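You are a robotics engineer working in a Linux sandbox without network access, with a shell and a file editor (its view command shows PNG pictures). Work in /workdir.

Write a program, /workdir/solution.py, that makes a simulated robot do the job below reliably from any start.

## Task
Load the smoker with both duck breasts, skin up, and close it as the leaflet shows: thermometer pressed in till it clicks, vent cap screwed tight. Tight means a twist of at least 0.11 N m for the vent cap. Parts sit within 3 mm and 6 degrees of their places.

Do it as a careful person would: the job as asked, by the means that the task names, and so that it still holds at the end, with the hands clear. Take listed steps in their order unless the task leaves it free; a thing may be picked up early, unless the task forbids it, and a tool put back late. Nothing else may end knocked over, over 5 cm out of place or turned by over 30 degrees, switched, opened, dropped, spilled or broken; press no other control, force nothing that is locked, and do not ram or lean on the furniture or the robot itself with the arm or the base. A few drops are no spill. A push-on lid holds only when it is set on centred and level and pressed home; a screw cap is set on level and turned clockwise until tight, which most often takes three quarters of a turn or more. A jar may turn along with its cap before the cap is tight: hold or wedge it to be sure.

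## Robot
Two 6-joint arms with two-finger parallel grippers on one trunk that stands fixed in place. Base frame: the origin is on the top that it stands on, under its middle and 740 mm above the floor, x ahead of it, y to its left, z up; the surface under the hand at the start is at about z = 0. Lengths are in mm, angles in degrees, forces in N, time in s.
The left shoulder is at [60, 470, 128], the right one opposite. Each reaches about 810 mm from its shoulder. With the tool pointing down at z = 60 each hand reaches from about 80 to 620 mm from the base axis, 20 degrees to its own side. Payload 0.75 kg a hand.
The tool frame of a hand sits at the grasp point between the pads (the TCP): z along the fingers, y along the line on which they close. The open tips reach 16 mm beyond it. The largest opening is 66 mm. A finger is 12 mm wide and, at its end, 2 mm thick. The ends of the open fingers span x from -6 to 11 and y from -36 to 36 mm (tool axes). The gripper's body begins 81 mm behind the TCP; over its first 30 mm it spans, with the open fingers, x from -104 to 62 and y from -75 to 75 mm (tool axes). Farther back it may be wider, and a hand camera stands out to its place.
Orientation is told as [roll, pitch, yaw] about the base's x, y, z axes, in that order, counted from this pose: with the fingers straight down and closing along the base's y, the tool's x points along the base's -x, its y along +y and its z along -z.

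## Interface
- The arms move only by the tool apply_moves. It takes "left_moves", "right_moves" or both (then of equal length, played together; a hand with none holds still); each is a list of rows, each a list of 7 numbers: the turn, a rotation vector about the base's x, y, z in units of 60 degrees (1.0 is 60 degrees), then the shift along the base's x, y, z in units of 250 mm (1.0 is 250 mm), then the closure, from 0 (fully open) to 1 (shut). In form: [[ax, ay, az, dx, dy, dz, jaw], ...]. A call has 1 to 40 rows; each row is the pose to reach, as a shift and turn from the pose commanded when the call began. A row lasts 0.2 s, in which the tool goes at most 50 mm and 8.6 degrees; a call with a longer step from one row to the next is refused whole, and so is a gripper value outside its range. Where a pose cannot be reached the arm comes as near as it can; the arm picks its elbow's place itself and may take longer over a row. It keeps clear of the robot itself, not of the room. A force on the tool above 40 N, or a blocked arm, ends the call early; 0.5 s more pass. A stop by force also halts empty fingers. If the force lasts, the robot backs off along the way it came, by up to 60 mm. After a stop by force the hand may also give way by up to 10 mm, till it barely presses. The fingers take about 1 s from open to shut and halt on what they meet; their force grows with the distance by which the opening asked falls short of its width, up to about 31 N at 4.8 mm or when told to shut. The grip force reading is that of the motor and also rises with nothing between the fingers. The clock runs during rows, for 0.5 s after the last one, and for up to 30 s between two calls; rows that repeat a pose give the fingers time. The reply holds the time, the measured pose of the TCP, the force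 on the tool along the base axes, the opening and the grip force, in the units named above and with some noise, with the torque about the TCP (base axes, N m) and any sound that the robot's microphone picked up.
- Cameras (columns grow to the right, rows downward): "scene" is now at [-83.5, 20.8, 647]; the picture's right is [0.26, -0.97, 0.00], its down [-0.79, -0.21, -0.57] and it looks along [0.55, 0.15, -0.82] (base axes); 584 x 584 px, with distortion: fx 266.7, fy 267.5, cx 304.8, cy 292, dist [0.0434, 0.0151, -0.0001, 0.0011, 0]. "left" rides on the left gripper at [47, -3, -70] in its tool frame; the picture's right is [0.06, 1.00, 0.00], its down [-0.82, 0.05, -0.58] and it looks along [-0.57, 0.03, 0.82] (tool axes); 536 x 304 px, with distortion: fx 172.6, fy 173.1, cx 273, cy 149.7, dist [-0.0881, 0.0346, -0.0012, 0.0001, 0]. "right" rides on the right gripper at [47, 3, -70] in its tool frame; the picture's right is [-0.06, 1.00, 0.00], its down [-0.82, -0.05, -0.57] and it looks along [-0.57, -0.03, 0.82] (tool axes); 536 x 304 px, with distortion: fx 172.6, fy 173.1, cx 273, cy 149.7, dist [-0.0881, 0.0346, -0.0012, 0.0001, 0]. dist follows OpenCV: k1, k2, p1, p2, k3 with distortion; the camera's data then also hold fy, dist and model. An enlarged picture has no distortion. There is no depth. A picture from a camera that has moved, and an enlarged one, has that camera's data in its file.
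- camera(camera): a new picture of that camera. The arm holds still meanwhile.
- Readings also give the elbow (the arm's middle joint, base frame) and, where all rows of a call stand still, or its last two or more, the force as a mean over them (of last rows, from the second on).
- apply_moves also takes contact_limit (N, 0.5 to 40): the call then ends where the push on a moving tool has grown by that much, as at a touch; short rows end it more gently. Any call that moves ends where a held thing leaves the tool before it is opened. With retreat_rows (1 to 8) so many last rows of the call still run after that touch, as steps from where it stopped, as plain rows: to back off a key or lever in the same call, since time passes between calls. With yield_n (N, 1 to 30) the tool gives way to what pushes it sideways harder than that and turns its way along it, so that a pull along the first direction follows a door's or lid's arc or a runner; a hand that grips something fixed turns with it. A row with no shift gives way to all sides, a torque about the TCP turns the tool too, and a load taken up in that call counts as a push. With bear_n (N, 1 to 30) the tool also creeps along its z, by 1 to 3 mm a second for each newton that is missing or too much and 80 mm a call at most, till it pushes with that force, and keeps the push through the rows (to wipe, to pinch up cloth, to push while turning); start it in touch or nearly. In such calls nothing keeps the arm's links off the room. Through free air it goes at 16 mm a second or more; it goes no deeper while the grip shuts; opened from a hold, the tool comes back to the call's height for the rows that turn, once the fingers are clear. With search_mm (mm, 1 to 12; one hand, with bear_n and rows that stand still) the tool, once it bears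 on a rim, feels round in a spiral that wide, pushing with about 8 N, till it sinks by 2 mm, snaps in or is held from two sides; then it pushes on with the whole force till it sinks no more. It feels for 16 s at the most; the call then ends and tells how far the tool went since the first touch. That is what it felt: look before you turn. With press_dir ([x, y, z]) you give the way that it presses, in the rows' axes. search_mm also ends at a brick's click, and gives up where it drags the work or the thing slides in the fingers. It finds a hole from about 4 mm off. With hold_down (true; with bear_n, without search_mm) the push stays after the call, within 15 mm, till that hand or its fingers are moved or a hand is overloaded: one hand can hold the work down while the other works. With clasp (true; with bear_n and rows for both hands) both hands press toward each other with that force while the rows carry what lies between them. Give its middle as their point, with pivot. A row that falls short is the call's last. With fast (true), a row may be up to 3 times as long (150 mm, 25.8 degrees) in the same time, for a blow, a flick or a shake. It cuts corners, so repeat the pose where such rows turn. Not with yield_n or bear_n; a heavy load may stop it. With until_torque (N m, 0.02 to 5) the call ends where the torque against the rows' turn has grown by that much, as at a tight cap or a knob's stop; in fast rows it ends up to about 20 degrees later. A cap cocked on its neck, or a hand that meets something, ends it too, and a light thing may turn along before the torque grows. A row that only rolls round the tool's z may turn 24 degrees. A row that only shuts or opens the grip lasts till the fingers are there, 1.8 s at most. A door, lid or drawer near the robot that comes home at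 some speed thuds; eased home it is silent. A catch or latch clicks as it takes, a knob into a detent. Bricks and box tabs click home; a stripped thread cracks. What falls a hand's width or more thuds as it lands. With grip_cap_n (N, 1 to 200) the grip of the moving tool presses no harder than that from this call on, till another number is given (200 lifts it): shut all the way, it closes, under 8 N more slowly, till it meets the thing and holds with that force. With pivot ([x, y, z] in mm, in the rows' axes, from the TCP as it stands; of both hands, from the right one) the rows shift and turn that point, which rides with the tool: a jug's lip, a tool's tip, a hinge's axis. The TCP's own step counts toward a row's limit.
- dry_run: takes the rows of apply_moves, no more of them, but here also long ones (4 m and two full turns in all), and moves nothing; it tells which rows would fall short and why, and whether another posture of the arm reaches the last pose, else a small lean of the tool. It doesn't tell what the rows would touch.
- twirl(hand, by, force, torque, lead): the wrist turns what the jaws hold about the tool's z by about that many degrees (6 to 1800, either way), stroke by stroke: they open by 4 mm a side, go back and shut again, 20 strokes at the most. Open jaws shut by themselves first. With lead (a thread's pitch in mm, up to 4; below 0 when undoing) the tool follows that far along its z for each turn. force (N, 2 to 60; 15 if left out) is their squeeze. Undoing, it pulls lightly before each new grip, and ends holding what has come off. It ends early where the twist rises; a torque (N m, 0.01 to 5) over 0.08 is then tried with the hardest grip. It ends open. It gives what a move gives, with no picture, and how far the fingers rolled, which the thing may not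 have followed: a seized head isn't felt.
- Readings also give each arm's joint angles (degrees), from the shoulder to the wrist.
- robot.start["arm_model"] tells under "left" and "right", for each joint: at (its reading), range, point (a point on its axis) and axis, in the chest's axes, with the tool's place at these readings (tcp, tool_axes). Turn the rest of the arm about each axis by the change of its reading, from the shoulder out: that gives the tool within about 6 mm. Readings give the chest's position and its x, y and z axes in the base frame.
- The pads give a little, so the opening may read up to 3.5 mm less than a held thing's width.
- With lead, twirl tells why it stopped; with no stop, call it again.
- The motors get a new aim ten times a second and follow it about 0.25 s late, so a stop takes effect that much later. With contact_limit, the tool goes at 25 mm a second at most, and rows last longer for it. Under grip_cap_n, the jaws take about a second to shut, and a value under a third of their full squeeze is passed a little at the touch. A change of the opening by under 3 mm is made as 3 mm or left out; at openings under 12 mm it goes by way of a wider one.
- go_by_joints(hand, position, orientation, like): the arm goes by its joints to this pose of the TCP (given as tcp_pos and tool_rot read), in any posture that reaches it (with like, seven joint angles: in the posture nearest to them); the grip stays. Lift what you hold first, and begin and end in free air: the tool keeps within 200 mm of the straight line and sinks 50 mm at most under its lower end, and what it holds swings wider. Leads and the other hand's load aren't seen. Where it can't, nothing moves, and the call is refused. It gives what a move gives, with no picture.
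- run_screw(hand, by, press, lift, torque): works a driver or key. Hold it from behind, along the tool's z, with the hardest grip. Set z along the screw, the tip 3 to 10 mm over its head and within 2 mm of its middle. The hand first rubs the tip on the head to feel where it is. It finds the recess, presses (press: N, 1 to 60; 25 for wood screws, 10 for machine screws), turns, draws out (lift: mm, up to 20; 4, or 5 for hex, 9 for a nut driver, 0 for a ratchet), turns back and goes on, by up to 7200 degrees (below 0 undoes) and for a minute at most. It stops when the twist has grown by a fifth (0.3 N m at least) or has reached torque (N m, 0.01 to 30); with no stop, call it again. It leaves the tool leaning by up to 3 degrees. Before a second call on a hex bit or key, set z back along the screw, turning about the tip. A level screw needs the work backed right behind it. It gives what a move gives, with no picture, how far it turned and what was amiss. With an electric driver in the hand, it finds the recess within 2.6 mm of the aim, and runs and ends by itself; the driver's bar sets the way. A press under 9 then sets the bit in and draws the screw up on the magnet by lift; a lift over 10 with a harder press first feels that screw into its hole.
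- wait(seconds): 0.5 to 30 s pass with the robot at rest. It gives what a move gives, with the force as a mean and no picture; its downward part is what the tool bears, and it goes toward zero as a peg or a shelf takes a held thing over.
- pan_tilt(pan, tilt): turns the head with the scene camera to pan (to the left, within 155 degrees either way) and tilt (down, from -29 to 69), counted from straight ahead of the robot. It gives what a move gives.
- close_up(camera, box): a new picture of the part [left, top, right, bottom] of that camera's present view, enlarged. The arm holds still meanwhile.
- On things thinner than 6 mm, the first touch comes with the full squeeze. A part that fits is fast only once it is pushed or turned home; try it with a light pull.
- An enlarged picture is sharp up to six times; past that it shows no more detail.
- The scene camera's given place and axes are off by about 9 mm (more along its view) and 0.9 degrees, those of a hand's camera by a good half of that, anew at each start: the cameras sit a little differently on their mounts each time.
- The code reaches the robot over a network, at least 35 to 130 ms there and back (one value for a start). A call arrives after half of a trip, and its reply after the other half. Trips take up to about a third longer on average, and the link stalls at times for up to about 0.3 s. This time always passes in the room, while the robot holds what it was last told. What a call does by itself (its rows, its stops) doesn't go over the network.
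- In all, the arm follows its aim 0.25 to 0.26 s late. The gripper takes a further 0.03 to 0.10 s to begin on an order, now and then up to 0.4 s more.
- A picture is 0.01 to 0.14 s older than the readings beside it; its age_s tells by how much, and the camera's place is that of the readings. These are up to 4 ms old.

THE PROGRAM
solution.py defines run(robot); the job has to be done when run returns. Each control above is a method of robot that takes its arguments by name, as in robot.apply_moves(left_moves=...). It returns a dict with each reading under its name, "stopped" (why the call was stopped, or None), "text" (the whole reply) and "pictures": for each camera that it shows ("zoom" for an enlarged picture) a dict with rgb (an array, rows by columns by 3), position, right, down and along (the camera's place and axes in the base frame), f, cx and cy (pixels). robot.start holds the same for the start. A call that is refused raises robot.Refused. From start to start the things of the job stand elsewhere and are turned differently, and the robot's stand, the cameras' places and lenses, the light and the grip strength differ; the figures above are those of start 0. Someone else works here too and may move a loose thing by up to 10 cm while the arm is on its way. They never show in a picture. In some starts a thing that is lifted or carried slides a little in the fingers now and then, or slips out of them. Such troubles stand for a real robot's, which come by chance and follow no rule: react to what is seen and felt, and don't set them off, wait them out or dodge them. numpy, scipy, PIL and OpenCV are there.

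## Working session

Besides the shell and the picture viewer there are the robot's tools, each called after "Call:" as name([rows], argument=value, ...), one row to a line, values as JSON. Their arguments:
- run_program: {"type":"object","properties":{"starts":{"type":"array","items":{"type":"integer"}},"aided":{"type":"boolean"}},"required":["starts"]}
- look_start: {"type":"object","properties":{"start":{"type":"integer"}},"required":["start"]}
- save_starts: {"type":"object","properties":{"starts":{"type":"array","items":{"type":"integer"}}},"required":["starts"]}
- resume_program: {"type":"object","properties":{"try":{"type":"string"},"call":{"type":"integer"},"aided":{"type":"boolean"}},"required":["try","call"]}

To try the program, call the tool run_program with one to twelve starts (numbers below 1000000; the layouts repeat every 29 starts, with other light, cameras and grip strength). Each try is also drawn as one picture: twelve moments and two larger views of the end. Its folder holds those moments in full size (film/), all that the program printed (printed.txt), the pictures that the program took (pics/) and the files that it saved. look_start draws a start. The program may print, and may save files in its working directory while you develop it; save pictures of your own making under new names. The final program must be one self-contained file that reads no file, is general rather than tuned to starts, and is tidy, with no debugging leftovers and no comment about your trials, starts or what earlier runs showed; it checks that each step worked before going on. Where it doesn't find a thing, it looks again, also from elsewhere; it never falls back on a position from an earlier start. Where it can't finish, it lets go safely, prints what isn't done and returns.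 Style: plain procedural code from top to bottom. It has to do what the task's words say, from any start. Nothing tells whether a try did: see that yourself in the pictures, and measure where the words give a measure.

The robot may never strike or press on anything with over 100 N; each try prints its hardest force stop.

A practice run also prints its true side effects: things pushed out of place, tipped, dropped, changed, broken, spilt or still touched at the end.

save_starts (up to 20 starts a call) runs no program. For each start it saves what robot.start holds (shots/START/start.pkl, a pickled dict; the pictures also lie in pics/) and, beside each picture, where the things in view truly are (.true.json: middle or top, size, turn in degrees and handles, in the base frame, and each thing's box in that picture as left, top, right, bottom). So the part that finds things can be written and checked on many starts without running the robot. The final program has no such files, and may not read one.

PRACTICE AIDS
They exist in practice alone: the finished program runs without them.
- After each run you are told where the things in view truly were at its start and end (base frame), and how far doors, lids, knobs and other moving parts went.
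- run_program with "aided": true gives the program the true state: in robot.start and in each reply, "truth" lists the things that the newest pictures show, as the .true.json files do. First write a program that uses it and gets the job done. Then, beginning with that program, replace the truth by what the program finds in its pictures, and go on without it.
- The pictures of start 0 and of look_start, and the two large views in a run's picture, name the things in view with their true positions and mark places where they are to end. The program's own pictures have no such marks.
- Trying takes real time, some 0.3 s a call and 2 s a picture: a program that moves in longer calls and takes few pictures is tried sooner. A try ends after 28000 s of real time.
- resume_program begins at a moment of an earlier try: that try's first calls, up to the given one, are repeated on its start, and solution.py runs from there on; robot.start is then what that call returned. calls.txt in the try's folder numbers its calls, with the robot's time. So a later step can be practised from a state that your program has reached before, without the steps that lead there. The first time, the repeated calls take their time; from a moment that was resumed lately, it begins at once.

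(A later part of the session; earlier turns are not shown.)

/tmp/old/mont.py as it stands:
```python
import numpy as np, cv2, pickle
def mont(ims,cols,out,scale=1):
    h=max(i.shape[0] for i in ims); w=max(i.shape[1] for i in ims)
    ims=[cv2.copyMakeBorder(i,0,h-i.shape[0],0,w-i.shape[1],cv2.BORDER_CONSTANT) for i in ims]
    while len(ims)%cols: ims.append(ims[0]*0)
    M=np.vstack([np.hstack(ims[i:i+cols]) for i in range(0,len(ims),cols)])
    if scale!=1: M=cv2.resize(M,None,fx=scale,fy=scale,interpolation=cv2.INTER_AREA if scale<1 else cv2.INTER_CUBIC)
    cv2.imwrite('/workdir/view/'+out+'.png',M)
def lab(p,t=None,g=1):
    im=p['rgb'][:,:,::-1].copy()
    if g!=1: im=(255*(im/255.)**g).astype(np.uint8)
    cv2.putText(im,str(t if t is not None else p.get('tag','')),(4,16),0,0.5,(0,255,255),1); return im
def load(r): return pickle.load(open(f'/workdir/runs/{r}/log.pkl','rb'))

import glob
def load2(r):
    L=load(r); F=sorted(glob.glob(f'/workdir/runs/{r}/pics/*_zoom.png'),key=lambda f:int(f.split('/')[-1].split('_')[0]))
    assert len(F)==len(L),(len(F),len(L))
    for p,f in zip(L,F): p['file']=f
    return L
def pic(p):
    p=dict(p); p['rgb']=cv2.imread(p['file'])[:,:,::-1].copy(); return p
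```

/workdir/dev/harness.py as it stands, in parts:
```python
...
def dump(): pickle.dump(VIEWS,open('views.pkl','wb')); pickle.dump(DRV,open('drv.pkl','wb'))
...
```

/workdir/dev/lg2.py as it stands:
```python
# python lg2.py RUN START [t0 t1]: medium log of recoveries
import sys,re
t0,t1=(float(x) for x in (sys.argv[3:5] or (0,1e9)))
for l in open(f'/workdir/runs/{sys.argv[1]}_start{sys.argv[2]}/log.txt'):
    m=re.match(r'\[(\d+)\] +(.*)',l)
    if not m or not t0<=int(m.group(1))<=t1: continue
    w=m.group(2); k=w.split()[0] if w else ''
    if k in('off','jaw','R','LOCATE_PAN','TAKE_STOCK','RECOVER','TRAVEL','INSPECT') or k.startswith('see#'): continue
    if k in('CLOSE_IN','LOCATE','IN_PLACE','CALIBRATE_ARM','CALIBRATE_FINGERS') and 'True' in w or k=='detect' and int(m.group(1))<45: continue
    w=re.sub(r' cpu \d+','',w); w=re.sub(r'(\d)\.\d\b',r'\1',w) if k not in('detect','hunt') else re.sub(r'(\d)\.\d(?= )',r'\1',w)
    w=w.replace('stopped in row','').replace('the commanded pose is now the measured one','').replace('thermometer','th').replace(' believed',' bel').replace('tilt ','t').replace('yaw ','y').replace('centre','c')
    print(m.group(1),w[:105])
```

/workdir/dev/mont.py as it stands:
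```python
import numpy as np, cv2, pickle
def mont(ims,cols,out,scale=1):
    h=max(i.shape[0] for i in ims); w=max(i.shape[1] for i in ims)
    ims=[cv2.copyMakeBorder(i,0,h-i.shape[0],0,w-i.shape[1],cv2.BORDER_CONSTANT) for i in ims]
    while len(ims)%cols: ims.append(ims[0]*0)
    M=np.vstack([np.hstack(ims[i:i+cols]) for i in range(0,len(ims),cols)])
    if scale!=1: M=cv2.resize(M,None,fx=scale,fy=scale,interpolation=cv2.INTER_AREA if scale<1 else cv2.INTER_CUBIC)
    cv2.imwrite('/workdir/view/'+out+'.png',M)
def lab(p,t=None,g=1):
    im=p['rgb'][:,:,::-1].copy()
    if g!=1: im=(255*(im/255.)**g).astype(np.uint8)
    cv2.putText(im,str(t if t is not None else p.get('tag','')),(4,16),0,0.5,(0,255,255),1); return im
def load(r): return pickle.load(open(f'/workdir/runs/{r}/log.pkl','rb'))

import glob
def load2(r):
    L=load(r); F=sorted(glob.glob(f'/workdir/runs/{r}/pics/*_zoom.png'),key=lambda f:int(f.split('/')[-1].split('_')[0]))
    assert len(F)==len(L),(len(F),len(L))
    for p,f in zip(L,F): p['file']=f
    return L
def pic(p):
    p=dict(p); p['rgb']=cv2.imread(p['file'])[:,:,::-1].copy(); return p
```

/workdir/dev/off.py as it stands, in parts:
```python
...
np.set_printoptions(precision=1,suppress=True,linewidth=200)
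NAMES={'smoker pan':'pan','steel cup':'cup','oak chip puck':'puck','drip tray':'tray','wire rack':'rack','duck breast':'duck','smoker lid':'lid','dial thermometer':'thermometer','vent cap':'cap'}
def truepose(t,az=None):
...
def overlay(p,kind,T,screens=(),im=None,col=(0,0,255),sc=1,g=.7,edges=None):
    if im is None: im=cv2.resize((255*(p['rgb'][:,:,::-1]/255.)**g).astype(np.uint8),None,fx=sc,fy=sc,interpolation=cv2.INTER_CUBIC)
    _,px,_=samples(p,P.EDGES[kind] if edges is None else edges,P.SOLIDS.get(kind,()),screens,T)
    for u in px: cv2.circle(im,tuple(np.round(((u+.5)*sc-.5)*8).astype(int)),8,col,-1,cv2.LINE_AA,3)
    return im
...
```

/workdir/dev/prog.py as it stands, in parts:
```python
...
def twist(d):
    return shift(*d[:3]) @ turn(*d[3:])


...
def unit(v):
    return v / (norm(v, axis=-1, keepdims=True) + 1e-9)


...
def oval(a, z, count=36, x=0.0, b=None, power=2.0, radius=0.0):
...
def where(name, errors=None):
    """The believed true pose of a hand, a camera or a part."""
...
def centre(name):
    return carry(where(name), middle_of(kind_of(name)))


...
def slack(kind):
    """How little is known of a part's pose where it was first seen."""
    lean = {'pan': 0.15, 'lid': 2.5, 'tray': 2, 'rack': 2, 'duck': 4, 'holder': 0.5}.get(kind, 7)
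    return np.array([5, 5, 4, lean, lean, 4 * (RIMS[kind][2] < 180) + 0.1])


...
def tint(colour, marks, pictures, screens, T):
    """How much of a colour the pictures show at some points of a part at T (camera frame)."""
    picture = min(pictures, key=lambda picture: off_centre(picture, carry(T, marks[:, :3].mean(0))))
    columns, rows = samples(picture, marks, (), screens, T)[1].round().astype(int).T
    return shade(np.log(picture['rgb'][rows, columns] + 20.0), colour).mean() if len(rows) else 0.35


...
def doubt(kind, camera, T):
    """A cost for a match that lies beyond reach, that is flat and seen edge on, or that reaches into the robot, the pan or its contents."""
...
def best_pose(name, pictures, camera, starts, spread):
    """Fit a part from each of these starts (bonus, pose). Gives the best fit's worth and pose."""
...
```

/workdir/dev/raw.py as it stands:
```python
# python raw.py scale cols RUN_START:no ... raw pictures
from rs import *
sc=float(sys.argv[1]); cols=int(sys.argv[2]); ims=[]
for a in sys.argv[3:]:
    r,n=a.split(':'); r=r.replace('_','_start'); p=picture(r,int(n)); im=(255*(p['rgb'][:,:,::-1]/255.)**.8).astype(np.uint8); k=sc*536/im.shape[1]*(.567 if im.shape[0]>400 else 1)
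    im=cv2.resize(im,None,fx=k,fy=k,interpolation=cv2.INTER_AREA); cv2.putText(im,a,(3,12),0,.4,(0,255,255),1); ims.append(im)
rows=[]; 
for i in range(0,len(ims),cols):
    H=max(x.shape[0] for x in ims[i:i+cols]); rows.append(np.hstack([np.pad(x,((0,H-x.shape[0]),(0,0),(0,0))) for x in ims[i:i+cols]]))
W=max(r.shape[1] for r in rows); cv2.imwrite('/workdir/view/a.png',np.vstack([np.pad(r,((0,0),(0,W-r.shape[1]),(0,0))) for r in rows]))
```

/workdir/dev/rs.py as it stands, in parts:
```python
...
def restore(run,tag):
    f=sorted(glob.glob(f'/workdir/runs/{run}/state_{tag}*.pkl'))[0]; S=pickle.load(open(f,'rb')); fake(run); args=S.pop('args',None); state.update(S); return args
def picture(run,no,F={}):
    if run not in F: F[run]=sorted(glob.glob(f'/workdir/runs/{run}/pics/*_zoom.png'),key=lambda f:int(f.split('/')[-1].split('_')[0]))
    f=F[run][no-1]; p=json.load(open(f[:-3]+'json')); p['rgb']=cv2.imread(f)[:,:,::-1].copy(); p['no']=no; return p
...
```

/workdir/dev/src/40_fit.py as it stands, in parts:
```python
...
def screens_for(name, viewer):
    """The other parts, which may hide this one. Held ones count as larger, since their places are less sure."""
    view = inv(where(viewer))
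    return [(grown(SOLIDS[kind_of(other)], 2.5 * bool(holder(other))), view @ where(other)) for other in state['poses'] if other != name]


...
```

```bash
cd /workdir/dev; for s in 1164 1166 1167 1186; do echo == $s; grep -n "cap" ../runs/039_start$s/log.txt | grep "see#[0-9]* [lrs] cap\|TRUE cap\|TAKE cap\|hunt cap [lr]" | awk -F'[][]' '{print $2,$3}' | cut -c1-90 | grep -B7 -A9 "TRUE cap.*tilt 180" | head -24; done
```

```text
== 1164
949    see#358 r cap ok q0.82 n62 m0.1 d -0.2 -0.3 0.1 0.4 0.0 0.0
955    see#359 r cap ok q0.71 n61 m0.9 d 0.4 0.8 0.2 0.5 0.7 0.0
957    see#360 r cap ok q0.73 n61 m1.0 d -0.5 0.7 1.0 0.5 0.4 -0.0
958    see#361 r cap ok q0.72 n61 m0.7 d 0.2 0.1 0.8 -0.2 -0.1 -0.0
962    see#362 r cap ok q0.87 n37 m0.7 d 0.2 0.2 0.4 -1.0 0.3 0.0
962  TAKE cap right True cpu 716
976    see#379 s cap ok q0.90 n38 m0.5 d 2.7 -1.0 -5.1 -0.0 -0.1 0.0
976  TRUE cap -105.9 -104.0 17.5 yaw 139 tilt 180 centre 281.0 -70.0 9.0 | believed -105.9
994    hunt cap right #381 0.76 278.4 -73.5 -2.1 yaw -0 tilt 2
994    hunt cap right #382 0.74 277.1 -74.7 -1.3 yaw 0 tilt 1
994    see#383 r cap ok q0.91 n62 m0.0 d -0.0 -0.2 -0.4 -0.1 0.0 -0.0
1003    see#384 r cap ok q0.88 n62 m0.7 d 0.1 1.5 0.8 0.3 -0.0 0.0
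1005    see#385 r cap ok q0.73 n62 m0.6 d -0.3 0.8 0.6 0.3 0.1 0.0
1007    see#386 r cap ok q0.69 n61 m0.8 d -0.8 -0.3 0.4 -0.1 0.1 0.0
1013    see#387 r cap ok q0.72 n43 m3.2 d -3.9 0.8 0.4 -0.2 0.4 0.0
1013  TAKE cap right True cpu 734
1026    see#404 s cap ok q0.91 n38 m0.4 d 0.9 -0.8 -3.2 -0.0 1.6 0.0
1026  TRUE cap -100.9 -107.4 17.5 yaw 139 tilt 180 centre 287.0 -71.0 9.0 | believed -99.6
1044    hunt cap right #406 0.78 283.3 -73.9 -1.6 yaw 0 tilt 2
1044    hunt cap right #407 0.75 282.3 -75.2 -1.5 yaw 0 tilt 1
1044    see#408 r cap ok q0.91 n62 m0.1 d -0.1 -0.2 -0.6 -0.2 -0.2 -0.0
1054    see#409 r cap ok q0.88 n62 m0.7 d 0.1 1.2 0.8 0.3 0.2 -0.0
1056    see#410 r cap ok q0.70 n62 m0.7 d -0.1 1.0 0.7 0.3 0.0 0.0
1057    see#411 r cap ok q0.75 n61 m1.0 d -0.2 0.2 1.2 0.0 -0.1 0.0
== 1166
1080    see#459 r cap ok q0.72 n63 m0.1 d -0.0 0.4 -0.5 -0.0 -0.1 0.0
1094    see#460 l cap ok q0.82 n38 m0.7 d 2.5 1.2 0.3 0.2 -0.1 0.1
1096    see#461 l cap ok q0.81 n42 m0.4 d 0.5 -0.1 -0.5 -0.0 0.0 0.0
1097    see#462 l cap ok q0.85 n56 m1.6 d 1.7 -0.3 -1.7 -0.1 -0.1 0.1
1102    see#463 l cap ok q0.86 n45 m0.5 d 0.1 -0.4 -0.5 -0.2 0.2 -0.0
1102  TAKE cap left True cpu 741
1117    see#480 s cap ok q0.88 n35 m0.4 d 0.6 -0.7 -2.6 -1.5 1.8 0.0
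1117  TRUE cap -81.9 -101.3 17.5 yaw 180 tilt 180 centre 328.0 87.0 9.0 | believed -82.4 -
1138    hunt cap left #482 0.68 327.5 91.5 3.0 yaw 0 tilt 4
1138    hunt cap left #483 0.70 327.3 93.2 1.0 yaw 0 tilt 1
1138    see#484 l cap ok q0.76 n62 m0.1 d -0.0 0.3 -0.3 -0.3 0.3 -0.0
1154    see#485 l cap ok q0.59 n63 m1.3 d -0.7 -1.4 2.1 0.4 -0.6 -0.0
1156    see#486 l cap ok q0.61 n62 m0.7 d 0.4 -0.4 0.9 0.2 0.1 0.0
1158    see#487 l cap ok q0.68 n62 m0.5 d -0.2 -0.6 0.4 -0.0 -0.0 -0.0
1164  TAKE cap left False cpu 764
1180    see#504 s cap ok q0.86 n33 m0.3 d 0.3 -0.5 -1.8 -1.0 1.5 0.0
1204    hunt cap left #506 0.70 327.8 93.9 2.9 yaw 0 tilt 3
== 1167
565    see#240 r cap ok q0.72 n43 m0.3 d 0.1 0.1 -0.0 -0.1 0.1 -0.1
565    see#241 s cap none q0.00 n0 m0.0 d 0.0 0.0 0.0 0.0 0.0 0.0
572    see#242 r cap ok q0.78 n43 m1.0 d -0.1 -0.3 0.3 -1.3 0.3 0.0
572    see#243 s cap none q0.00 n0 m0.0 d 0.0 0.0 0.0 0.0 0.0 0.0
579    see#244 r cap ok q0.70 n43 m0.3 d 0.0 0.0 -0.2 -0.0 0.1 -0.1
579    see#245 s cap none q0.00 n0 m0.0 d 0.0 0.0 0.0 0.0 0.0 0.0
586    see#246 r cap ok q0.82 n44 m0.4 d -0.2 -0.7 0.6 -1.4 0.2 0.2
586  TRUE cap -293.8 -446.1 194.5 yaw 0 tilt 180 centre 265.0 -406.0 186.0 | believed -295
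592    see#263 r cap ok q0.76 n43 m0.4 d 0.1 0.1 -0.2 0.4 -0.1 -0.0
592    see#264 s cap ok q0.79 n30 m0.6 d 0.1 -1.1 -1.0 -0.1 0.1 -0.0
594    see#265 r cap ok q0.73 n43 m0.1 d -0.0 -0.0 -0.0 0.1 -0.0 -0.0
594    see#266 s cap ok q0.80 n29 m1.4 d -0.2 -0.9 0.4 -0.1 0.2 -0.1
596    see#267 r cap ok q0.83 n42 m0.5 d 0.1 0.4 -0.1 0.2 -0.1 0.0
596    see#268 s cap ok q0.75 n29 m1.9 d -0.1 -1.2 0.6 -0.2 0.1 0.0
599    see#269 r cap ok q0.79 n42 m0.6 d 0.1 0.4 -0.1 -0.1 0.1 -0.0
599    see#270 s cap ok q0.77 n29 m1.2 d -0.1 -0.8 0.3 -0.3 0.1 0.1
605    see#271 r cap ok q0.75 n43 m0.7 d 0.1 0.4 -0.1 -0.2 0.1 -0.1
--
672    see#297 r cap ok q0.71 n41 m0.5 d 0.1 0.4 -0.1 0.4 -0.1 -0.0
672    see#298 s cap ok q0.82 n28 m1.2 d -0.1 -0.8 0.2 -0.2 0.0 0.1
678    see#299 r cap ok q0.66 n40 m0.4 d 0.1 0.3 -0.0 0.4 -0.1 -0.0
678    see#300 s cap ok q0.79 n28 m1.1 d -0.2 -0.7 0.1 -0.4 0.0 0.1
686    see#301 r cap ok q0.67 n39 m0.8 d 0.1 0.4 0.2 1.0 -0.3 0.0
686    see#302 s cap ok q0.78 n28 m0.7 d -0.2 -0.3 -0.1 -0.4 0.1 0.1
== 1186
1671    see#714 r cap ok q0.80 n26 m0.1 d -0.0 -0.0 0.0 -0.1 0.0 -0.0
1671    see#715 s cap none q0.00 n0 m0.0 d 0.0 0.0 0.0 0.0 0.0 0.0
1680    see#716 r cap ok q0.78 n26 m0.1 d 0.0 0.1 -0.0 -0.0 -0.0 0.0
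1680    see#717 s cap none q0.00 n0 m0.0 d 0.0 0.0 0.0 0.0 0.0 0.0
1690    see#718 r cap ok q0.81 n26 m0.5 d 0.2 0.4 -0.2 0.2 -0.1 0.0
1690    see#719 s cap none q0.00 n0 m0.0 d 0.0 0.0 0.0 0.0 0.0 0.0
1696    see#720 r cap ok q0.83 n30 m0.2 d -0.2 -0.4 0.3 -0.2 0.1 0.0
1696  TRUE cap -64.3 -450.2 219.5 yaw 180 tilt 180 centre 259.0 -418.0 211.0 | believed -6
1704    see#737 r cap ok q0.61 n25 m0.2 d -0.0 -0.1 -0.1 -0.1 -0.1 0.0
1704    see#738 s cap none q0.00 n0 m0.0 d 0.0 0.0 0.0 0.0 0.0 0.0
1710    see#739 r cap ok q0.68 n25 m0.2 d -0.0 -0.1 0.1 -0.2 0.0 0.0
1710    see#740 s cap none q0.00 n0 m0.0 d 0.0 0.0 0.0 0.0 0.0 0.0
1717    see#741 r cap ok q0.70 n25 m0.3 d 0.1 0.0 -0.0 -0.2 0.1 0.0
1717    see#742 s cap none q0.00 n0 m0.0 d 0.0 0.0 0.0 0.0 0.0 0.0
1719    see#743 r cap ok q0.62 n25 m0.4 d 0.2 0.3 -0.0 0.1 0.0 0.0
1719    see#744 s cap none q0.00 n0 m0.0 d 0.0 0.0 0.0 0.0 0.0 0.0
1726    see#745 r cap ok q0.62 n26 m0.6 d 0.1 0.1 0.2 0.5 -0.2 0.1
```

```bash
cd /workdir/dev; python raw.py 0.62 4 039_1164:358 039_1164:357 039_1164:359 039_1164:362 039_1164:379 039_1164:381 039_1164:382 039_1164:383 039_1164:384 039_1164:386 039_1164:387 039_1166:480 039_1166:483 039_1166:484 039_1166:459 039_1167:240 039_1186:714 039_1167:264
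```

```text
(no output)
```

View /workdir/view/a.png

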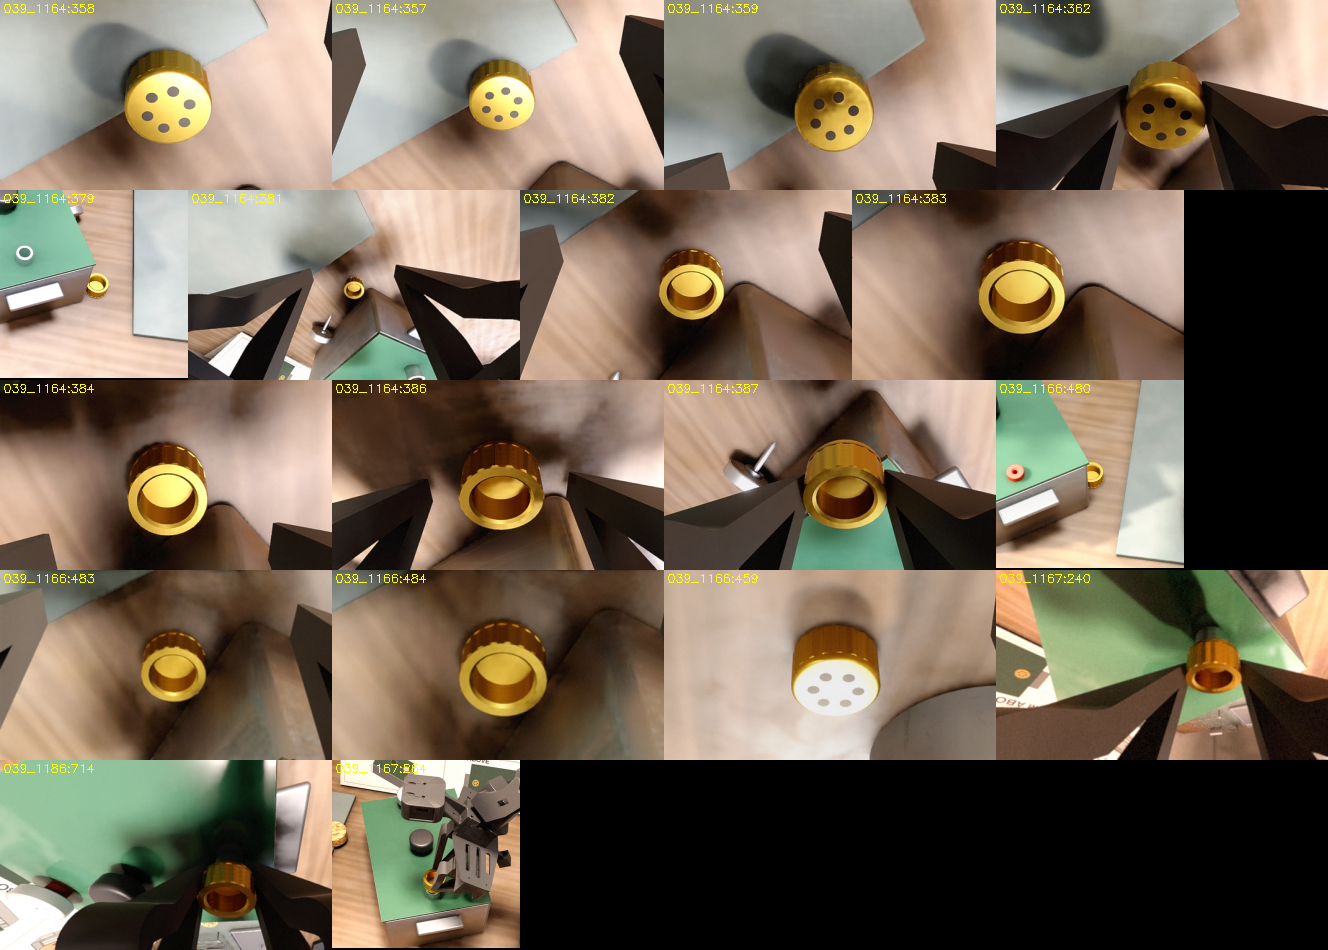

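```bash
cd /workdir/dev; awk -F'[][]' '$2>=206 && $2<=440' ../runs/039_start1164/log.txt | grep -v " s \(tray\|rack\|duck\|cup\|cap\|puck\|pan\)\|jaw\|LOCATE_PAN\|TAKE_STOCK\|RECOVER\| off " | sed 's/thermometer/th/' | cut -c1-130; ls ../runs/039_start11*/views.pkl ../runs/038*/views.pkl ../runs/030*/views.pkl | wc -l; cat off.py
```

```text
[208]   STOP FORCED left the tool th 274.4 -55.4 216.5
[210] TRAVEL right False
[210] HAND_OVER th False cpu 56
[218]   detect th scene #97 0.22 180.2 -482.6 3.5 yaw -0 tilt 4
[218]   hunt th scene #97 0.12 332.5 -9.8 2.8 yaw 4 tilt 61
[218]   hunt th scene #97 0.06 263.3 -347.5 32.9 yaw 1 tilt 39
[218]   hunt th scene #97 0.40 330.6 -14.8 -1.3 yaw 1 tilt 68
[218]   detect th scene #97 0.21 427.5 -62.3 96.9 yaw 0 tilt 3
[218]   hunt th scene #97 0.48 257.4 -501.9 67.3 yaw 3 tilt 134
[218]   see#113 s th ok q0.53 n41 m0.3 d 0.1 0.1 -0.0 -0.6 1.7 -0.9
[218] TRUE th -31.2 -102.4 -12.0 yaw -94 tilt 62 centre 348.0 -41.0 13.0 | believed -300.5 -479.0 67.3 tilt 134
[258]   detect th right #115 0.37 208.7 -471.6 6.0 yaw -83 tilt 59
[258]   hunt th right #115 0.45 240.9 -515.8 15.5 yaw -8 tilt 79
[258]   detect th right #116 0.22 265.9 -548.3 1.5 yaw -180 tilt 64
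[258]   hunt th right #116 0.32 248.5 -507.1 38.6 yaw 5 tilt 75
[258]   see#117 r th FAIL q0.38 n82 m0.2 d 1.3 0.0 0.1 0.1 -0.6 -0.2
[258]   see#117 r th FAIL q0.13 n66 m0.8 d -2.3 -0.3 -6.8 1.2 -2.1 -0.3
[258] INSPECT th True cpu 106
[258] LOCATE th True cpu 106
[258] PLAN th right table lean 80 90.6 -93.6 0.3 -75 span 224
[300]   see#118 r th FAIL q0.42 n87 m2.9 d -3.7 -3.3 3.1 -7.9 -17.5 -0.5
[300]   see#118 r th FAIL q0.44 n86 m2.6 d -4.4 -4.1 3.0 -7.9 -17.6 -0.1
[300] CLOSE_IN th right False cpu 153
[303] TAKE th right False cpu 153
[307]   detect th scene #119 0.21 179.7 -481.3 3.8 yaw -0 tilt 3
[307]   hunt th scene #119 0.02 270.2 -360.5 35.0 yaw 3 tilt 43
[307]   hunt th scene #119 0.21 233.8 -345.9 79.6 yaw 0 tilt 116
[307]   hunt th scene #119 0.41 330.5 -14.8 -1.4 yaw 1 tilt 68
[307]   detect th scene #119 0.19 426.8 -60.1 97.7 yaw -0 tilt 2
[307]   hunt th scene #119 0.45 240.5 -476.3 98.8 yaw 2 tilt 134
[307]   see#135 s th ok q0.87 n72 m0.1 d -0.0 -0.6 0.2 0.3 0.3 -0.1
[307] TRUE th -31.2 -102.4 -12.0 yaw -94 tilt 62 centre 348.0 -41.0 13.0 | believed -30.7 -67.5 -1.7 tilt 68
[345]   detect th right #137 -0.02 341.8 -93.2 12.1 yaw 117 tilt 62
[345]   hunt th right #137 0.50 322.6 -51.3 -0.7 yaw -5 tilt 61
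[345]   detect th right #138 0.57 322.0 -53.8 1.4 yaw 23 tilt 61
[345]   hunt th right #138 0.56 322.2 -53.3 0.7 yaw -4 tilt 61
[345]   see#139 r th ok q0.75 n126 m0.1 d -0.3 -0.4 -0.0 0.1 0.5 0.2
[345] INSPECT th True cpu 199
[345] LOCATE th True cpu 199
[345] PLAN th none
[361]   see#140 r th ok q0.68 n118 m0.6 d -0.4 1.2 -0.3 -0.0 0.1 -0.0
[371] NUDGE th None cpu 201
[376]   detect th scene #141 0.20 180.2 -481.2 3.9 yaw -0 tilt 3
[376]   hunt th scene #141 0.25 371.2 72.0 62.7 yaw 3 tilt 40
[376]   hunt th scene #141 0.05 279.0 -369.8 0.5 yaw 1 tilt 36
[376]   hunt th scene #141 0.17 513.7 129.6 67.9 yaw 1 tilt 101
[376]   hunt th scene #141 0.23 243.4 21.9 137.2 yaw 4 tilt 117
[376]   hunt th scene #141 0.25 366.7 78.4 61.8 yaw -0 tilt 38
[376]   hunt th scene #141 0.34 420.1 -9.9 49.9 yaw 2 tilt 124
[376]   detect th scene #141 0.19 427.7 -61.5 97.8 yaw -0 tilt 1
[376]   hunt th scene #141 0.44 240.6 -476.1 98.7 yaw 3 tilt 134
[376]   see#157 s th ok q0.62 n41 m0.3 d -0.7 -0.3 -0.1 -0.6 1.6 -0.9
[376] TRUE th -1.6 -105.2 -12.0 yaw -85 tilt 62 centre 376.0 -27.0 13.0 | believed -306.0 -448.7 98.6 tilt 134
[416]   detect th right #159 0.36 206.5 -471.1 7.0 yaw -83 tilt 58
[416]   hunt th right #159 0.07 236.7 -425.4 -6.8 yaw 3 tilt 42
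[416]   detect th right #160 0.23 218.1 -474.9 10.6 yaw -113 tilt 62
[416]   hunt th right #160 0.31 242.0 -509.3 34.0 yaw 1 tilt 103
[416]   see#161 r th FAIL q0.50 n47 m0.5 d -5.4 -0.1 0.6 -0.6 -0.6 -0.0
[416]   see#161 r th FAIL q0.50 n47 m0.5 d -5.8 -0.1 0.6 -0.7 -0.7 0.0
[416] INSPECT th True cpu 248
[416] LOCATE th True cpu 248
[416] PLAN th none
[433]   see#162 r th FAIL q0.06 n86 m1.7 d 14.8 -2.5 7.8 1.3 4.0 -0.4
[433]   see#162 r th FAIL q0.04 n50 m0.8 d 0.5 3.2 -7.7 -0.3 0.5 -0.1
[433] NUDGE th None cpu 251
[436]   detect th scene #163 0.20 180.1 -480.9 3.7 yaw -0 tilt 3
[436]   hunt th scene #163 0.01 269.7 -360.3 35.4 yaw 3 tilt 43
[436]   hunt th scene #163 0.22 248.6 -364.3 49.2 yaw -0 tilt 116
[436]   hunt th scene #163 0.17 537.8 117.9 35.0 yaw -1 tilt 101
[436]   hunt th scene #163 0.26 260.7 18.1 109.8 yaw 4 tilt 117
[436]   hunt th scene #163 0.24 366.7 78.3 62.0 yaw -0 tilt 38
[436]   hunt th scene #163 0.26 421.1 -10.4 48.8 yaw 1 tilt 124
[436]   detect th scene #163 0.22 426.5 -61.5 97.5 yaw 0 tilt 4
[436]   hunt th scene #163 0.40 240.6 -476.0 98.7 yaw 2 tilt 134
[436]   see#179 s th ok q0.62 n40 m0.3 d -0.7 -0.3 -0.1 -0.7 1.7 -0.9
[436] TRUE th -1.6 -105.2 -12.0 yaw -85 tilt 62 centre 376.0 -27.0 13.0 | believed -306.2 -448.6 98.4 tilt 134
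34
# offline helpers
import os; os.environ['OMP_NUM_THREADS']=os.environ['OPENBLAS_NUM_THREADS']='1'
import sys,pickle,time,types,glob,json
import numpy as np, cv2
import prog as P
from prog import *
from mont import mont,lab,load,load2,pic
np.set_printoptions(precision=1,suppress=True,linewidth=200)
NAMES={'smoker pan':'pan','steel cup':'cup','oak chip puck':'puck','drip tray':'tray','wire rack':'rack','duck breast':'duck','smoker lid':'lid','dial thermometer':'thermometer','vent cap':'cap'}
def truepose(t,az=None):
    R=turn(z=t['yaw'])
    if t['tilt']>170: R=R@turn(x=180)
    return shift(*t['centre'])@R@shift(z=-t['size'][2]/2)
def truths(tr):
    out={}
    for t in tr:
        n=NAMES.get(t['name'])
        if n=='duck': n='duck2' if 'duck1' in out else 'duck1'
        if n: out[n]=t
    return out
def overlay(p,kind,T,screens=(),im=None,col=(0,0,255),sc=1,g=.7,edges=None):
    if im is None: im=cv2.resize((255*(p['rgb'][:,:,::-1]/255.)**g).astype(np.uint8),None,fx=sc,fy=sc,interpolation=cv2.INTER_CUBIC)
    _,px,_=samples(p,P.EDGES[kind] if edges is None else edges,P.SOLIDS.get(kind,()),screens,T)
    for u in px: cv2.circle(im,tuple(np.round(((u+.5)*sc-.5)*8).astype(int)),8,col,-1,cv2.LINE_AA,3)
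    return im
def fake(run):
    s=int(run.split('start')[1]); 
    st=pickle.load(open(f'/workdir/shots/{s%29}/start.pkl','rb'))
    for c in('scene','left','right'):
        j=json.load(open(f'/workdir/runs/{run}/pics/000_{c}.json')); st['pictures'][c].update({k:j[k] for k in('f','cx','cy') if k in j})
    begin(types.SimpleNamespace(start=st)); return st
def enter(p):
    state['reply']=p['r']
    for h in HANDS: note_joints(h,joints(h,read_pose(p['r'],h)))
    if p['cam']=='scene': state['head']=camera_pose(p)
    else: note_joints(p['cam'],joints(p['cam'],camera_pose(p)@inv(state['mount'][p['cam']])))
def plot(panels,out='a',W=1200,H=170,grid=0.5):
    ims=[]
    for series in panels:
        im=np.full((H,W,3),255,np.uint8); al=np.concatenate([np.ravel(s) for s in series]); lo,hi=np.nanmin(al),np.nanmax(al); lo-=.05*(hi-lo)+1e-6; hi+=.05*(hi-lo)
        Y=lambda v:int(H-(v-lo)/(hi-lo)*H)
        for g in np.arange(np.ceil(lo/grid)*grid,hi,grid): cv2.line(im,(0,Y(g)),(W,Y(g)),(220,220,220)); cv2.putText(im,f'{g:.1f}',(0,Y(g)),0,.35,(0,0,0))
        for s,c in zip(series,[(0,0,0),(0,0,255),(255,0,0),(0,160,0),(200,0,200),(0,150,200)]):
            pts=np.array([(30+(W-40)*i//max(len(s)-1,1),Y(v)) for i,v in enumerate(s)]); cv2.polylines(im,[pts],False,c,1,cv2.LINE_AA)
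            for q in pts: cv2.circle(im,tuple(q),2,c,-1)
        im[-1]=0; ims.append(im)
    cv2.imwrite(f'/workdir/view/{out}.png',np.vstack(ims))
```

```bash
cd /workdir/dev; python - <<'E'
import cv2,numpy as np
ims=[cv2.imread(f'../runs/039_start1164/ov/{n:03d}.jpg') for n in (113,117,135,139,140,157,161)]
ims=[cv2.resize(i,None,fx=250/i.shape[0],fy=250/i.shape[0],interpolation=cv2.INTER_AREA) for i in ims]
rows=[np.hstack(ims[:4]),np.hstack(ims[4:])]
from rs import picture
r3=np.hstack([cv2.resize(picture('039_start1164',n)['rgb'][:,:,::-1],(330,330),interpolation=cv2.INTER_AREA) for n in (141,142,143,144)])
rows.append(r3)
W=max(r.shape[1] for r in rows); cv2.imwrite('/workdir/view/a.png',np.vstack([np.pad(r,((0,0),(0,W-r.shape[1]),(0,0))) for r in rows]))
E
```

```text
(no output)
```

View /workdir/view/a.png

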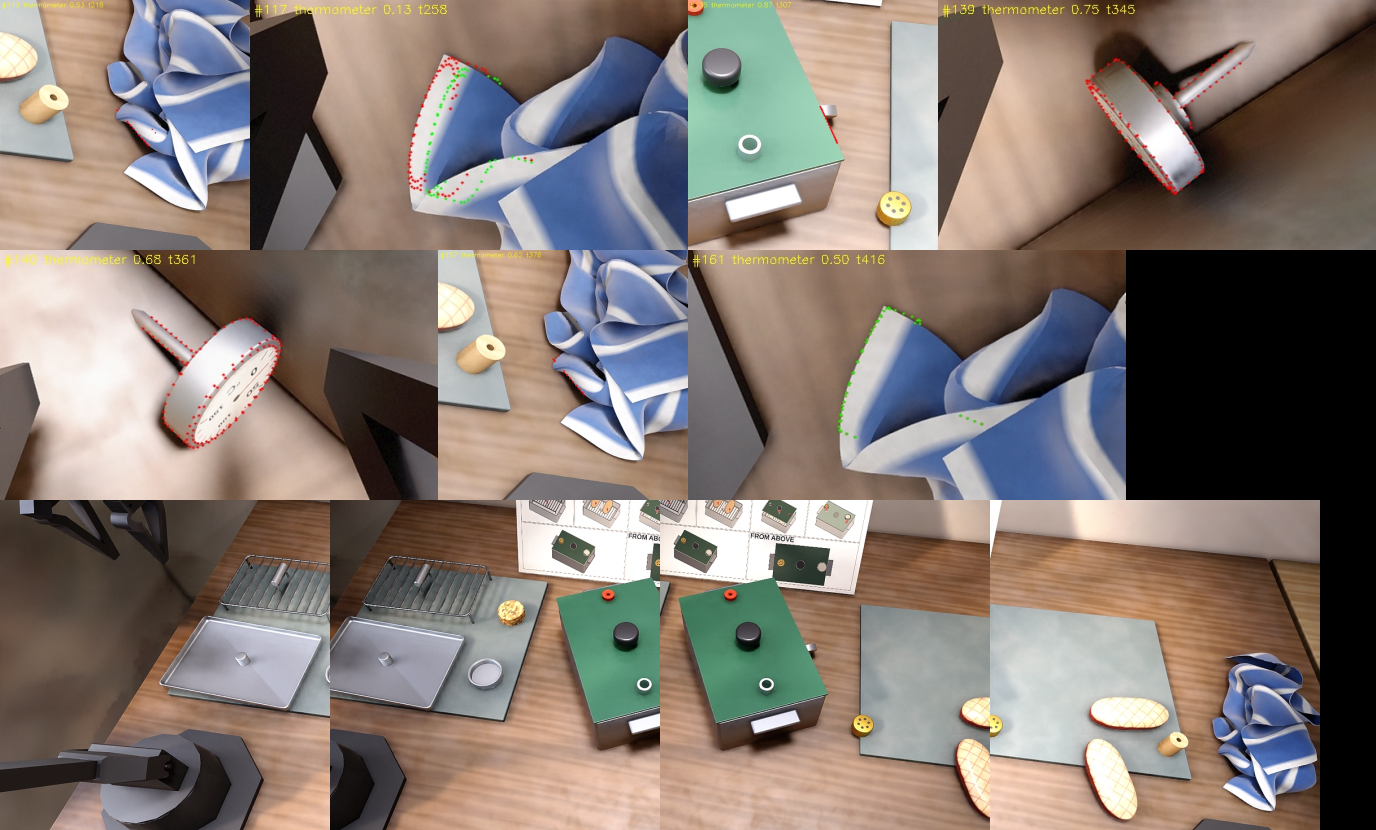

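```bash
cd /workdir/dev; cat > t50.py <<'E'
# inner rim support on the face of the cap that looks at the camera
from rs import *
import re
rows=[]
for f in sorted(glob.glob('/workdir/runs/03[089]_start*/views.pkl'))+sorted(glob.glob('/workdir/runs/02[478]_start*/views.pkl')):
    run=f.split('/')[-2]
    if not os.path.isdir(f'/workdir/runs/{run}/pics') or not glob.glob(f'/workdir/runs/{run}/pics/*_zoom.png'): continue
    # truth by time
    tr=[]; tt={}
    for l in open(f'/workdir/runs/{run}/log.txt'):
        m=re.match(r'\[(\d+)\] +see#(\d+)',l)
        if m: tt[int(m.group(2))]=int(m.group(1))
        m=re.match(r'\[(\d+)\] TRUE cap .*?tilt (\d+)',l)
        if m: tr.append((int(m.group(1)),int(m.group(2))))
    for v in pickle.load(open(f,'rb')):
        if v['name']!='cap' or not v['ok']: continue
        t=tt[v['no']]; past=[x for x in tr if x[0]<=t]; tilt=past[-1][1] if past else 0
        try: p=picture(run,v['no'])
        except Exception: continue
        p['mask']=np.where(np.unpackbits(v['mask'])[:p['rgb'].shape[0]*p['rgb'].shape[1]].reshape(p['rgb'].shape[:2]),0,1e4).astype(np.float32) if v['cam']=='scene' else np.full(p['rgb'].shape[:2],1e4,np.float32)
        T=v['T']; eye=inv(T)[:3,3]; z=16.7*(eye[2]>8); face=abs(unit(eye-[0,0,8])[2]); res=[]
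        for r in (10.6,11.1,11.6):
            _,_,s=fit([(p,oval(r,z))],T,np.diag([.3,.3,.3,.5,.5,.1]),(),v['sc'],((False,1.0),)); res.append(s.mean() if len(s) else np.nan)
        rows.append((run,v['no'],v['cam'],bool(v['held']),tilt>90,face,*res,len(s)))
pickle.dump(rows,open('t50.pkl','wb'))
for cam in ('hand','scene'):
  for up in (False,True):
    for held in (False,True):
      R=[r for r in rows if (r[2]=='scene')==(cam=='scene') and r[4]==up and r[3]==held and r[9]>10]
      if R: print(cam,'over' if up else 'upright','held' if held else 'loose',len(R),*[np.round(np.percentile([r[k] for r in R],[0,2,10,50,90,98,100])*100).astype(int) for k in (6,7,8)])
E
time python t50.py
```

```text
hand upright loose 573 [ 3  7 10 15 22 50 72] [ 1  3  4 10 17 69 90] [ 0  1  2  7 16 46 61]
hand upright held 287 [ 4  7 12 21 43 63 86] [ 2  4  7 16 41 60 79] [ 0  2  4 11 39 54 61]
hand over loose 18 [ 0 16 49 62 76 79 81] [ 0 11 35 57 80 81 82] [ 0 15 43 52 63 65 66]
hand over held 554 [ 6 23 31 54 81 88 90] [11 22 30 56 73 82 86] [14 26 39 66 77 85 90]
scene upright loose 458 [ 3  6  7 11 14 17 66] [ 0  1  1  4  8 18 69] [ 0  0  0  1  3 25 82]
scene upright held 13 [ 7  7  8 11 23 25 25] [ 4  5  5  8 14 16 16] [ 2  2  3  6 10 11 12]
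scene over loose 4 [57 58 61 74 79 79 79] [51 51 52 62 73 74 75] [66 67 68 75 77 77 77]
scene over held 117 [30 36 43 55 73 78 87] [32 34 38 54 62 68 73] [41 50 54 66 83 88 89]
real	0m56.180s
user	0m51.999s
sys	0m1.923s
```

```bash
cd /workdir/dev; python - <<'E'
import pickle,numpy as np
R=pickle.load(open('t50.pkl','rb'))
bad=[r for r in R if not r[3] and r[9]>10 and ((r[4] and r[8]<.45) or (not r[4] and r[8]>.27))]
for r in bad: print(r[0],r[1],r[2],r[4],np.round(r[5:],2))
print(' '.join(f"{r[0].replace('_start','_')}:{r[1]}" for r in bad))
E
```

```text
030_start395 404 scene False [ 1.    0.14  0.22  0.29 36.  ]
039_start1162 210 right False [ 0.37  0.22  0.26  0.39 36.  ]
039_start1162 211 right False [ 0.27  0.54  0.56  0.6  36.  ]
039_start1164 385 right True [ 0.83  0.5   0.76  0.43 36.  ]
039_start1164 411 right True [ 0.76  0.59  0.65  0.43 36.  ]
039_start1164 903 right True [ 0.99  0.    0.    0.   36.  ]
039_start1167 199 scene False [ 0.85  0.6   0.6   0.82 36.  ]
039_start1167 203 right False [ 0.85  0.64  0.66  0.5  36.  ]
039_start1167 204 right False [ 0.87  0.72  0.67  0.61 36.  ]
039_start1167 205 right False [ 0.83  0.57  0.6   0.46 36.  ]
039_start1167 206 right False [ 0.76  0.33  0.21  0.39 36.  ]
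039_start1177 161 right False [ 0.16  0.44  0.45  0.45 36.  ]
039_start1177 162 right False [ 0.87  0.46  0.7   0.48 36.  ]
039_start1177 163 right False [ 0.9   0.33  0.68  0.41 36.  ]
039_start1177 164 right False [ 0.94  0.33  0.68  0.39 36.  ]
039_start1177 181 scene False [ 0.91  0.56  0.56  0.72 36.  ]
039_start1177 185 right False [ 0.84  0.52  0.83  0.47 36.  ]
039_start1177 186 left False [ 0.82  0.58  0.74  0.54 36.  ]
039_start1177 187 left False [ 0.78  0.51  0.75  0.47 36.  ]
039_start1177 205 scene False [ 0.28  0.14  0.22  0.35 36.  ]
039_start1177 209 right False [ 0.38  0.53  0.39  0.55 36.  ]
039_start1186 167 scene False [ 0.88  0.64  0.69  0.72 36.  ]
039_start1186 171 right False [ 0.82  0.5   0.85  0.46 36.  ]
039_start1186 172 right False [ 0.9   0.48  0.89  0.53 36.  ]
039_start1186 173 right False [ 0.86  0.46  0.9   0.45 36.  ]
039_start1186 174 right False [ 0.79  0.48  0.84  0.38 36.  ]
039_start1186 191 scene False [ 0.89  0.66  0.68  0.72 36.  ]
039_start1186 195 right False [ 0.82  0.51  0.83  0.44 36.  ]
039_start1186 196 right False [ 0.9   0.55  0.78  0.48 36.  ]
039_start1186 197 right False [ 0.86  0.48  0.78  0.38 36.  ]
039_start1186 198 right False [ 0.79  0.5   0.71  0.3  36.  ]
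028_start321 465 right False [ 0.28  0.31  0.31  0.4  36.  ]
028_start334 375 left False [ 0.94  0.17  0.18  0.28 36.  ]
030_395:404 039_1162:210 039_1162:211 039_1164:385 039_1164:411 039_1164:903 039_1167:199 039_1167:203 039_1167:204 039_1167:205 039_1167:206 039_1177:161 039_1177:162 039_1177:163 039_1177:164 039_1177:181 039_1177:185 039_1177:186 039_1177:187 039_1177:205 039_1177:209 039_1186:167 039_1186:171 039_1186:172 039_1186:173 039_1186:174 039_1186:191 039_1186:195 039_1186:196 039_1186:197 039_1186:198 028_321:465 028_334:375
```

```bash
cd /workdir/dev; python raw.py 0.55 5 039_1162:210 039_1162:211 039_1164:903 039_1167:199 039_1167:203 039_1177:161 039_1177:162 039_1177:181 039_1177:185 039_1177:186 039_1177:205 039_1177:209 039_1186:171 039_1186:195 028_321:465 028_334:375 030_395:404; python lg2.py 039 1177 2>/dev/null | grep "cap" | grep -v "detect\|hunt" | cut -c1-110;  python lg2.py 039 1162 2>/dev/null | grep "cap" | grep -v "detect\|hunt" | cut -c1-110
```

```text
392 PLAN cap right seat lean 48 -88 0 15 90 span 345
409 TAKE cap right True
409 PLAN cap right seat lean 49 -88 0 15 90 span 350
412 STOP FORCED left the tool cap 215 -156 160
415 PUT cap False
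442 PLAN cap left seat lean 16 -88 0 15 30 span 545
466 TAKE cap left True
466 PLAN cap left seat lean 17 -88 0 15 30 span 555
470 STOP FORCED left the tool cap 252 37 160
474 PUT cap False
482 TRUE cap -136 -136 7 y-41 t90 c 205 -32 16 | bel -142 -145 15 t88
503 PLAN cap left seat lean 80 -88 0 15 -45 span 572
545 TAKE cap left True
545 PLAN cap left seat lean 79 -88 0 15 -45 span 578
561 PUT cap True
575 SEATED cap left True
575 TRUE cap -87 1 102 y180 t0 | bel -88 0 102 t1
746 INSTALL cap True
751 TRUE cap -88 -0 98 y180 t0 | bel -88 1 99 t1
751 END ['cap', 'lid', 'th']
378 PLAN cap right table lean 16 140 0 0 15 span 233
395 TAKE cap right True
395 PLAN cap right table lean 17 140 0 0 15 span 247
398 STOP FORCED left the tool cap 161 -314 129
401 SET_DOWN cap False
408 TRUE cap -408 261 0 y20 t0 c 125 -334 9 | bel -410 264 -3 t2
426 PLAN cap right table lean 16 140 0 0 15 span 227
449 TAKE cap right True
449 PLAN cap right table lean 19 140 0 0 15 span 241
452 STOP FORCED left the tool cap 182 -269 49
456 SET_DOWN cap False
463 TRUE cap -391 228 0 y21 t0 c 158 -317 9 | bel -393 230 -2 t2
480 PLAN cap right seat lean 48 -88 0 15 180 span 237
496 TAKE cap right True
496 PLAN cap right seat lean 48 -88 0 15 180 span 242
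532 PUT cap True
544 SEATED cap right True
544 TRUE cap 87 2 102 y108 t0 | bel 87 1 102 t0
714 INSTALL cap True
719 TRUE cap 89 -0 98 y108 t0 | bel 87 0 99 t1
719 END ['cap', 'lid', 'th']
```

View /workdir/view/a.png

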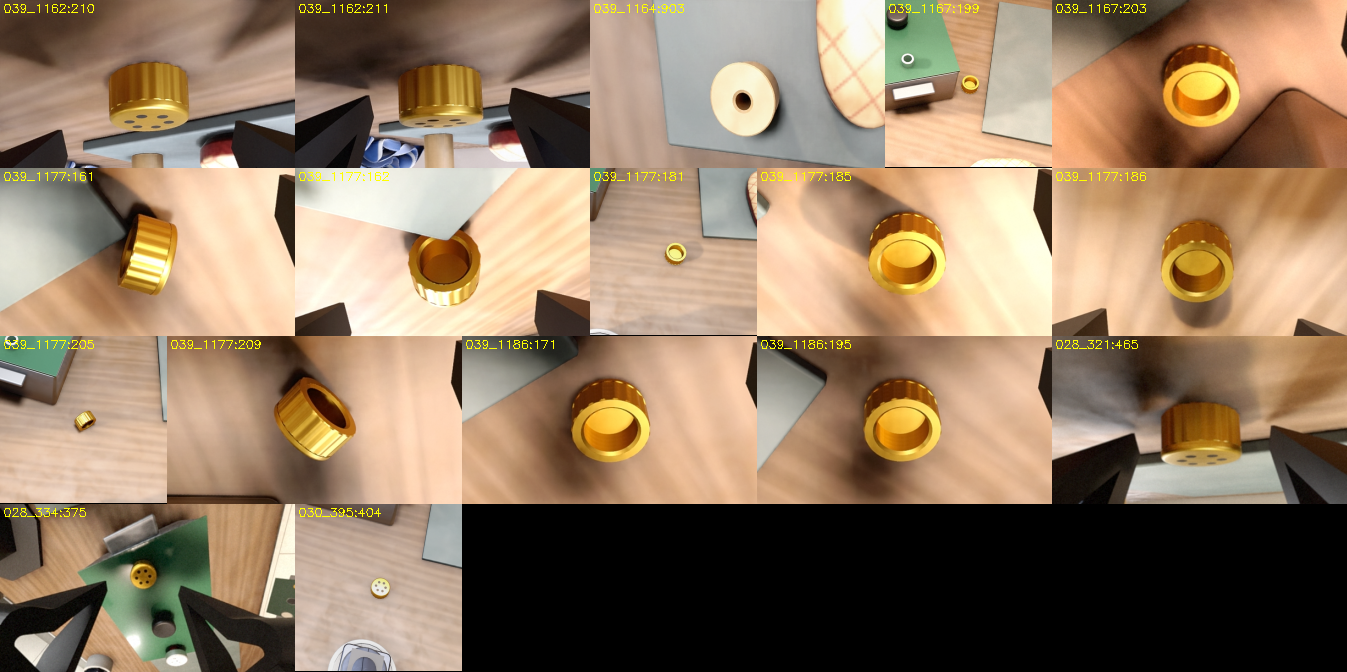

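```bash
cd /workdir/dev; cat exp17.py; cat exp17.txt; cat ed.py; cat > t51.py <<'E'
from rs import *
run='039_start1166'
for tag in ('hunt_thermometer_left_204','hunt_thermometer_left_230'):
    n,nos,cam,points,radius,former=restore(run,tag); pics=[picture(run,k) for k in nos]
    print(centre(n),points,radius)
    w,T=best_pose(n,pics,cam,[(0,where(n))],slack(n)); view=inv(where(cam+' camera')); print(w,T[:3,3] if T is not None else None)
    sc=screens_for(n,cam+' camera')
    ch,_,s=fit([(pics[0],EDGES[n])],view@where(n),np.diag(slack(n)),SOLIDS[n],sc,((True,2.2),(True,1.5),(False,1.0))); print(ch,s.mean(),len(s),'doubt',P.doubt(n,cam,where(n)),'tint',tint('steel',MARKS[n][1],pics,sc,view@where(n)))
    im=overlay(pics[0],n,view@where(n)@twist(slack(n)*ch),sc,sc=2); cv2.imwrite(f'/workdir/view/{tag[-3:]}.png',im)
cv2.imwrite('/workdir/view/a.png',np.hstack([cv2.imread(f'/workdir/view/{t}.png')[100:450,350:800] for t in (204,230)]))
E
python t51.py
```

```text
# resume helper: the lid is on, NAME has fallen near POINT
from harness import *
import harness,traceback
from rs import picture
RUN,NAME,POINT,BEFORE=eval(open('/workdir/dev/exp17.txt').read())
def run(robot):
    wrap('seated',lambda r,*a: report(robot,a[0])); wrap('recover',lambda r,*a: report(robot,a[0],1e4))
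    try:
        st=dict(robot.start); st['pictures']=pickle.load(open(f"/workdir/shots/{int(RUN.split('start')[1])%29}/start.pkl",'rb'))['pictures']
        for c in st['pictures']: st['pictures'][c]={**st['pictures'][c],**robot.camera(camera=c)['pictures'][c]}
        begin(types.SimpleNamespace(start=st)); state['robot']=robot
        state['fitted']|=set(PARTS[1:8]); lk=P.look; dt=P.detect; L=[]
        def detect(n,*a,**k):
            r=dt(n,*a,**k)
            if n=='lid': L.append(r[1])
            return r
        def look(c,*n):
            if 'pan' in state['poses'] and 'lid' not in state['poses']:
                set_part('lid',min((where('pan')@shift(z=87.5)@turn(z=y) for y in (0,180)),key=lambda T:apart(T,L[-1])[1]),[1]*6,'pan')
            return lk(c,*(('lid',) if n==('pan',) and c!='scene' else n))
        P.look,P.detect=look,detect
        order=P.SEARCH_ORDER; P.SEARCH_ORDER=[n for n in order if n!=NAME]; P.prepare(); P.SEARCH_ORDER=order
        set_part(NAME,shift(*POINT),FALLEN_SLACK); state['fallen'].add(NAME); state['before']=[picture(RUN,k) for k in BEFORE]
        P.recover(NAME); sv=P.survey; old=state['before']
        def once(): P.survey=sv; return old
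        P.survey=once; P.install(NAME); report(robot)
    except Exception: pr(traceback.format_exc())
    pr('END',sorted(state['fitted']),f'cpu {time.process_time():.0f}'); dump()
('034_start439','thermometer',(200,-330,4),range(555,564))
def sub(f,a,b,n=1):
    p='/workdir/dev/src/'+f; s=open(p).read()
    assert s.count(a)>=1 and (n==0 or s.count(a)==n),(f,a[:60],s.count(a)); open(p,'w').write(s.replace(a,b))
def func(f,name,new):
    import re
    p='/workdir/dev/src/'+f; s=open(p).read(); m=re.search(r'^def %s\(.*?(?=^\S|\Z)'%name,s,re.S|re.M); assert m,name
    open(p,'w').write(s[:m.start()]+(new.strip('\n')+'\n\n\n' if new else '')+s[m.end():])
[ 67.4 348.4  21.9] [array([ 67.4, 348.4,  21.9])] 70
0.08245396894835544 [ 97.3 360.5  26.3]
[ 0.7 -0.  -0.9 -0.4 -0.2  0. ] 0.5235745544479571 95 doubt 0.0 tint 0.04943191990520324
[ 67.6 348.7  21.5] [array([ 67.6, 348.7,  21.5])] 70
-0.025252170146491726 [ 97.9 361.   26. ]
[ 0.7 -0.  -1.  -0.4 -0.2  0. ] 0.5362959580724052 95 doubt 0.0 tint 0.004292213538889595
```

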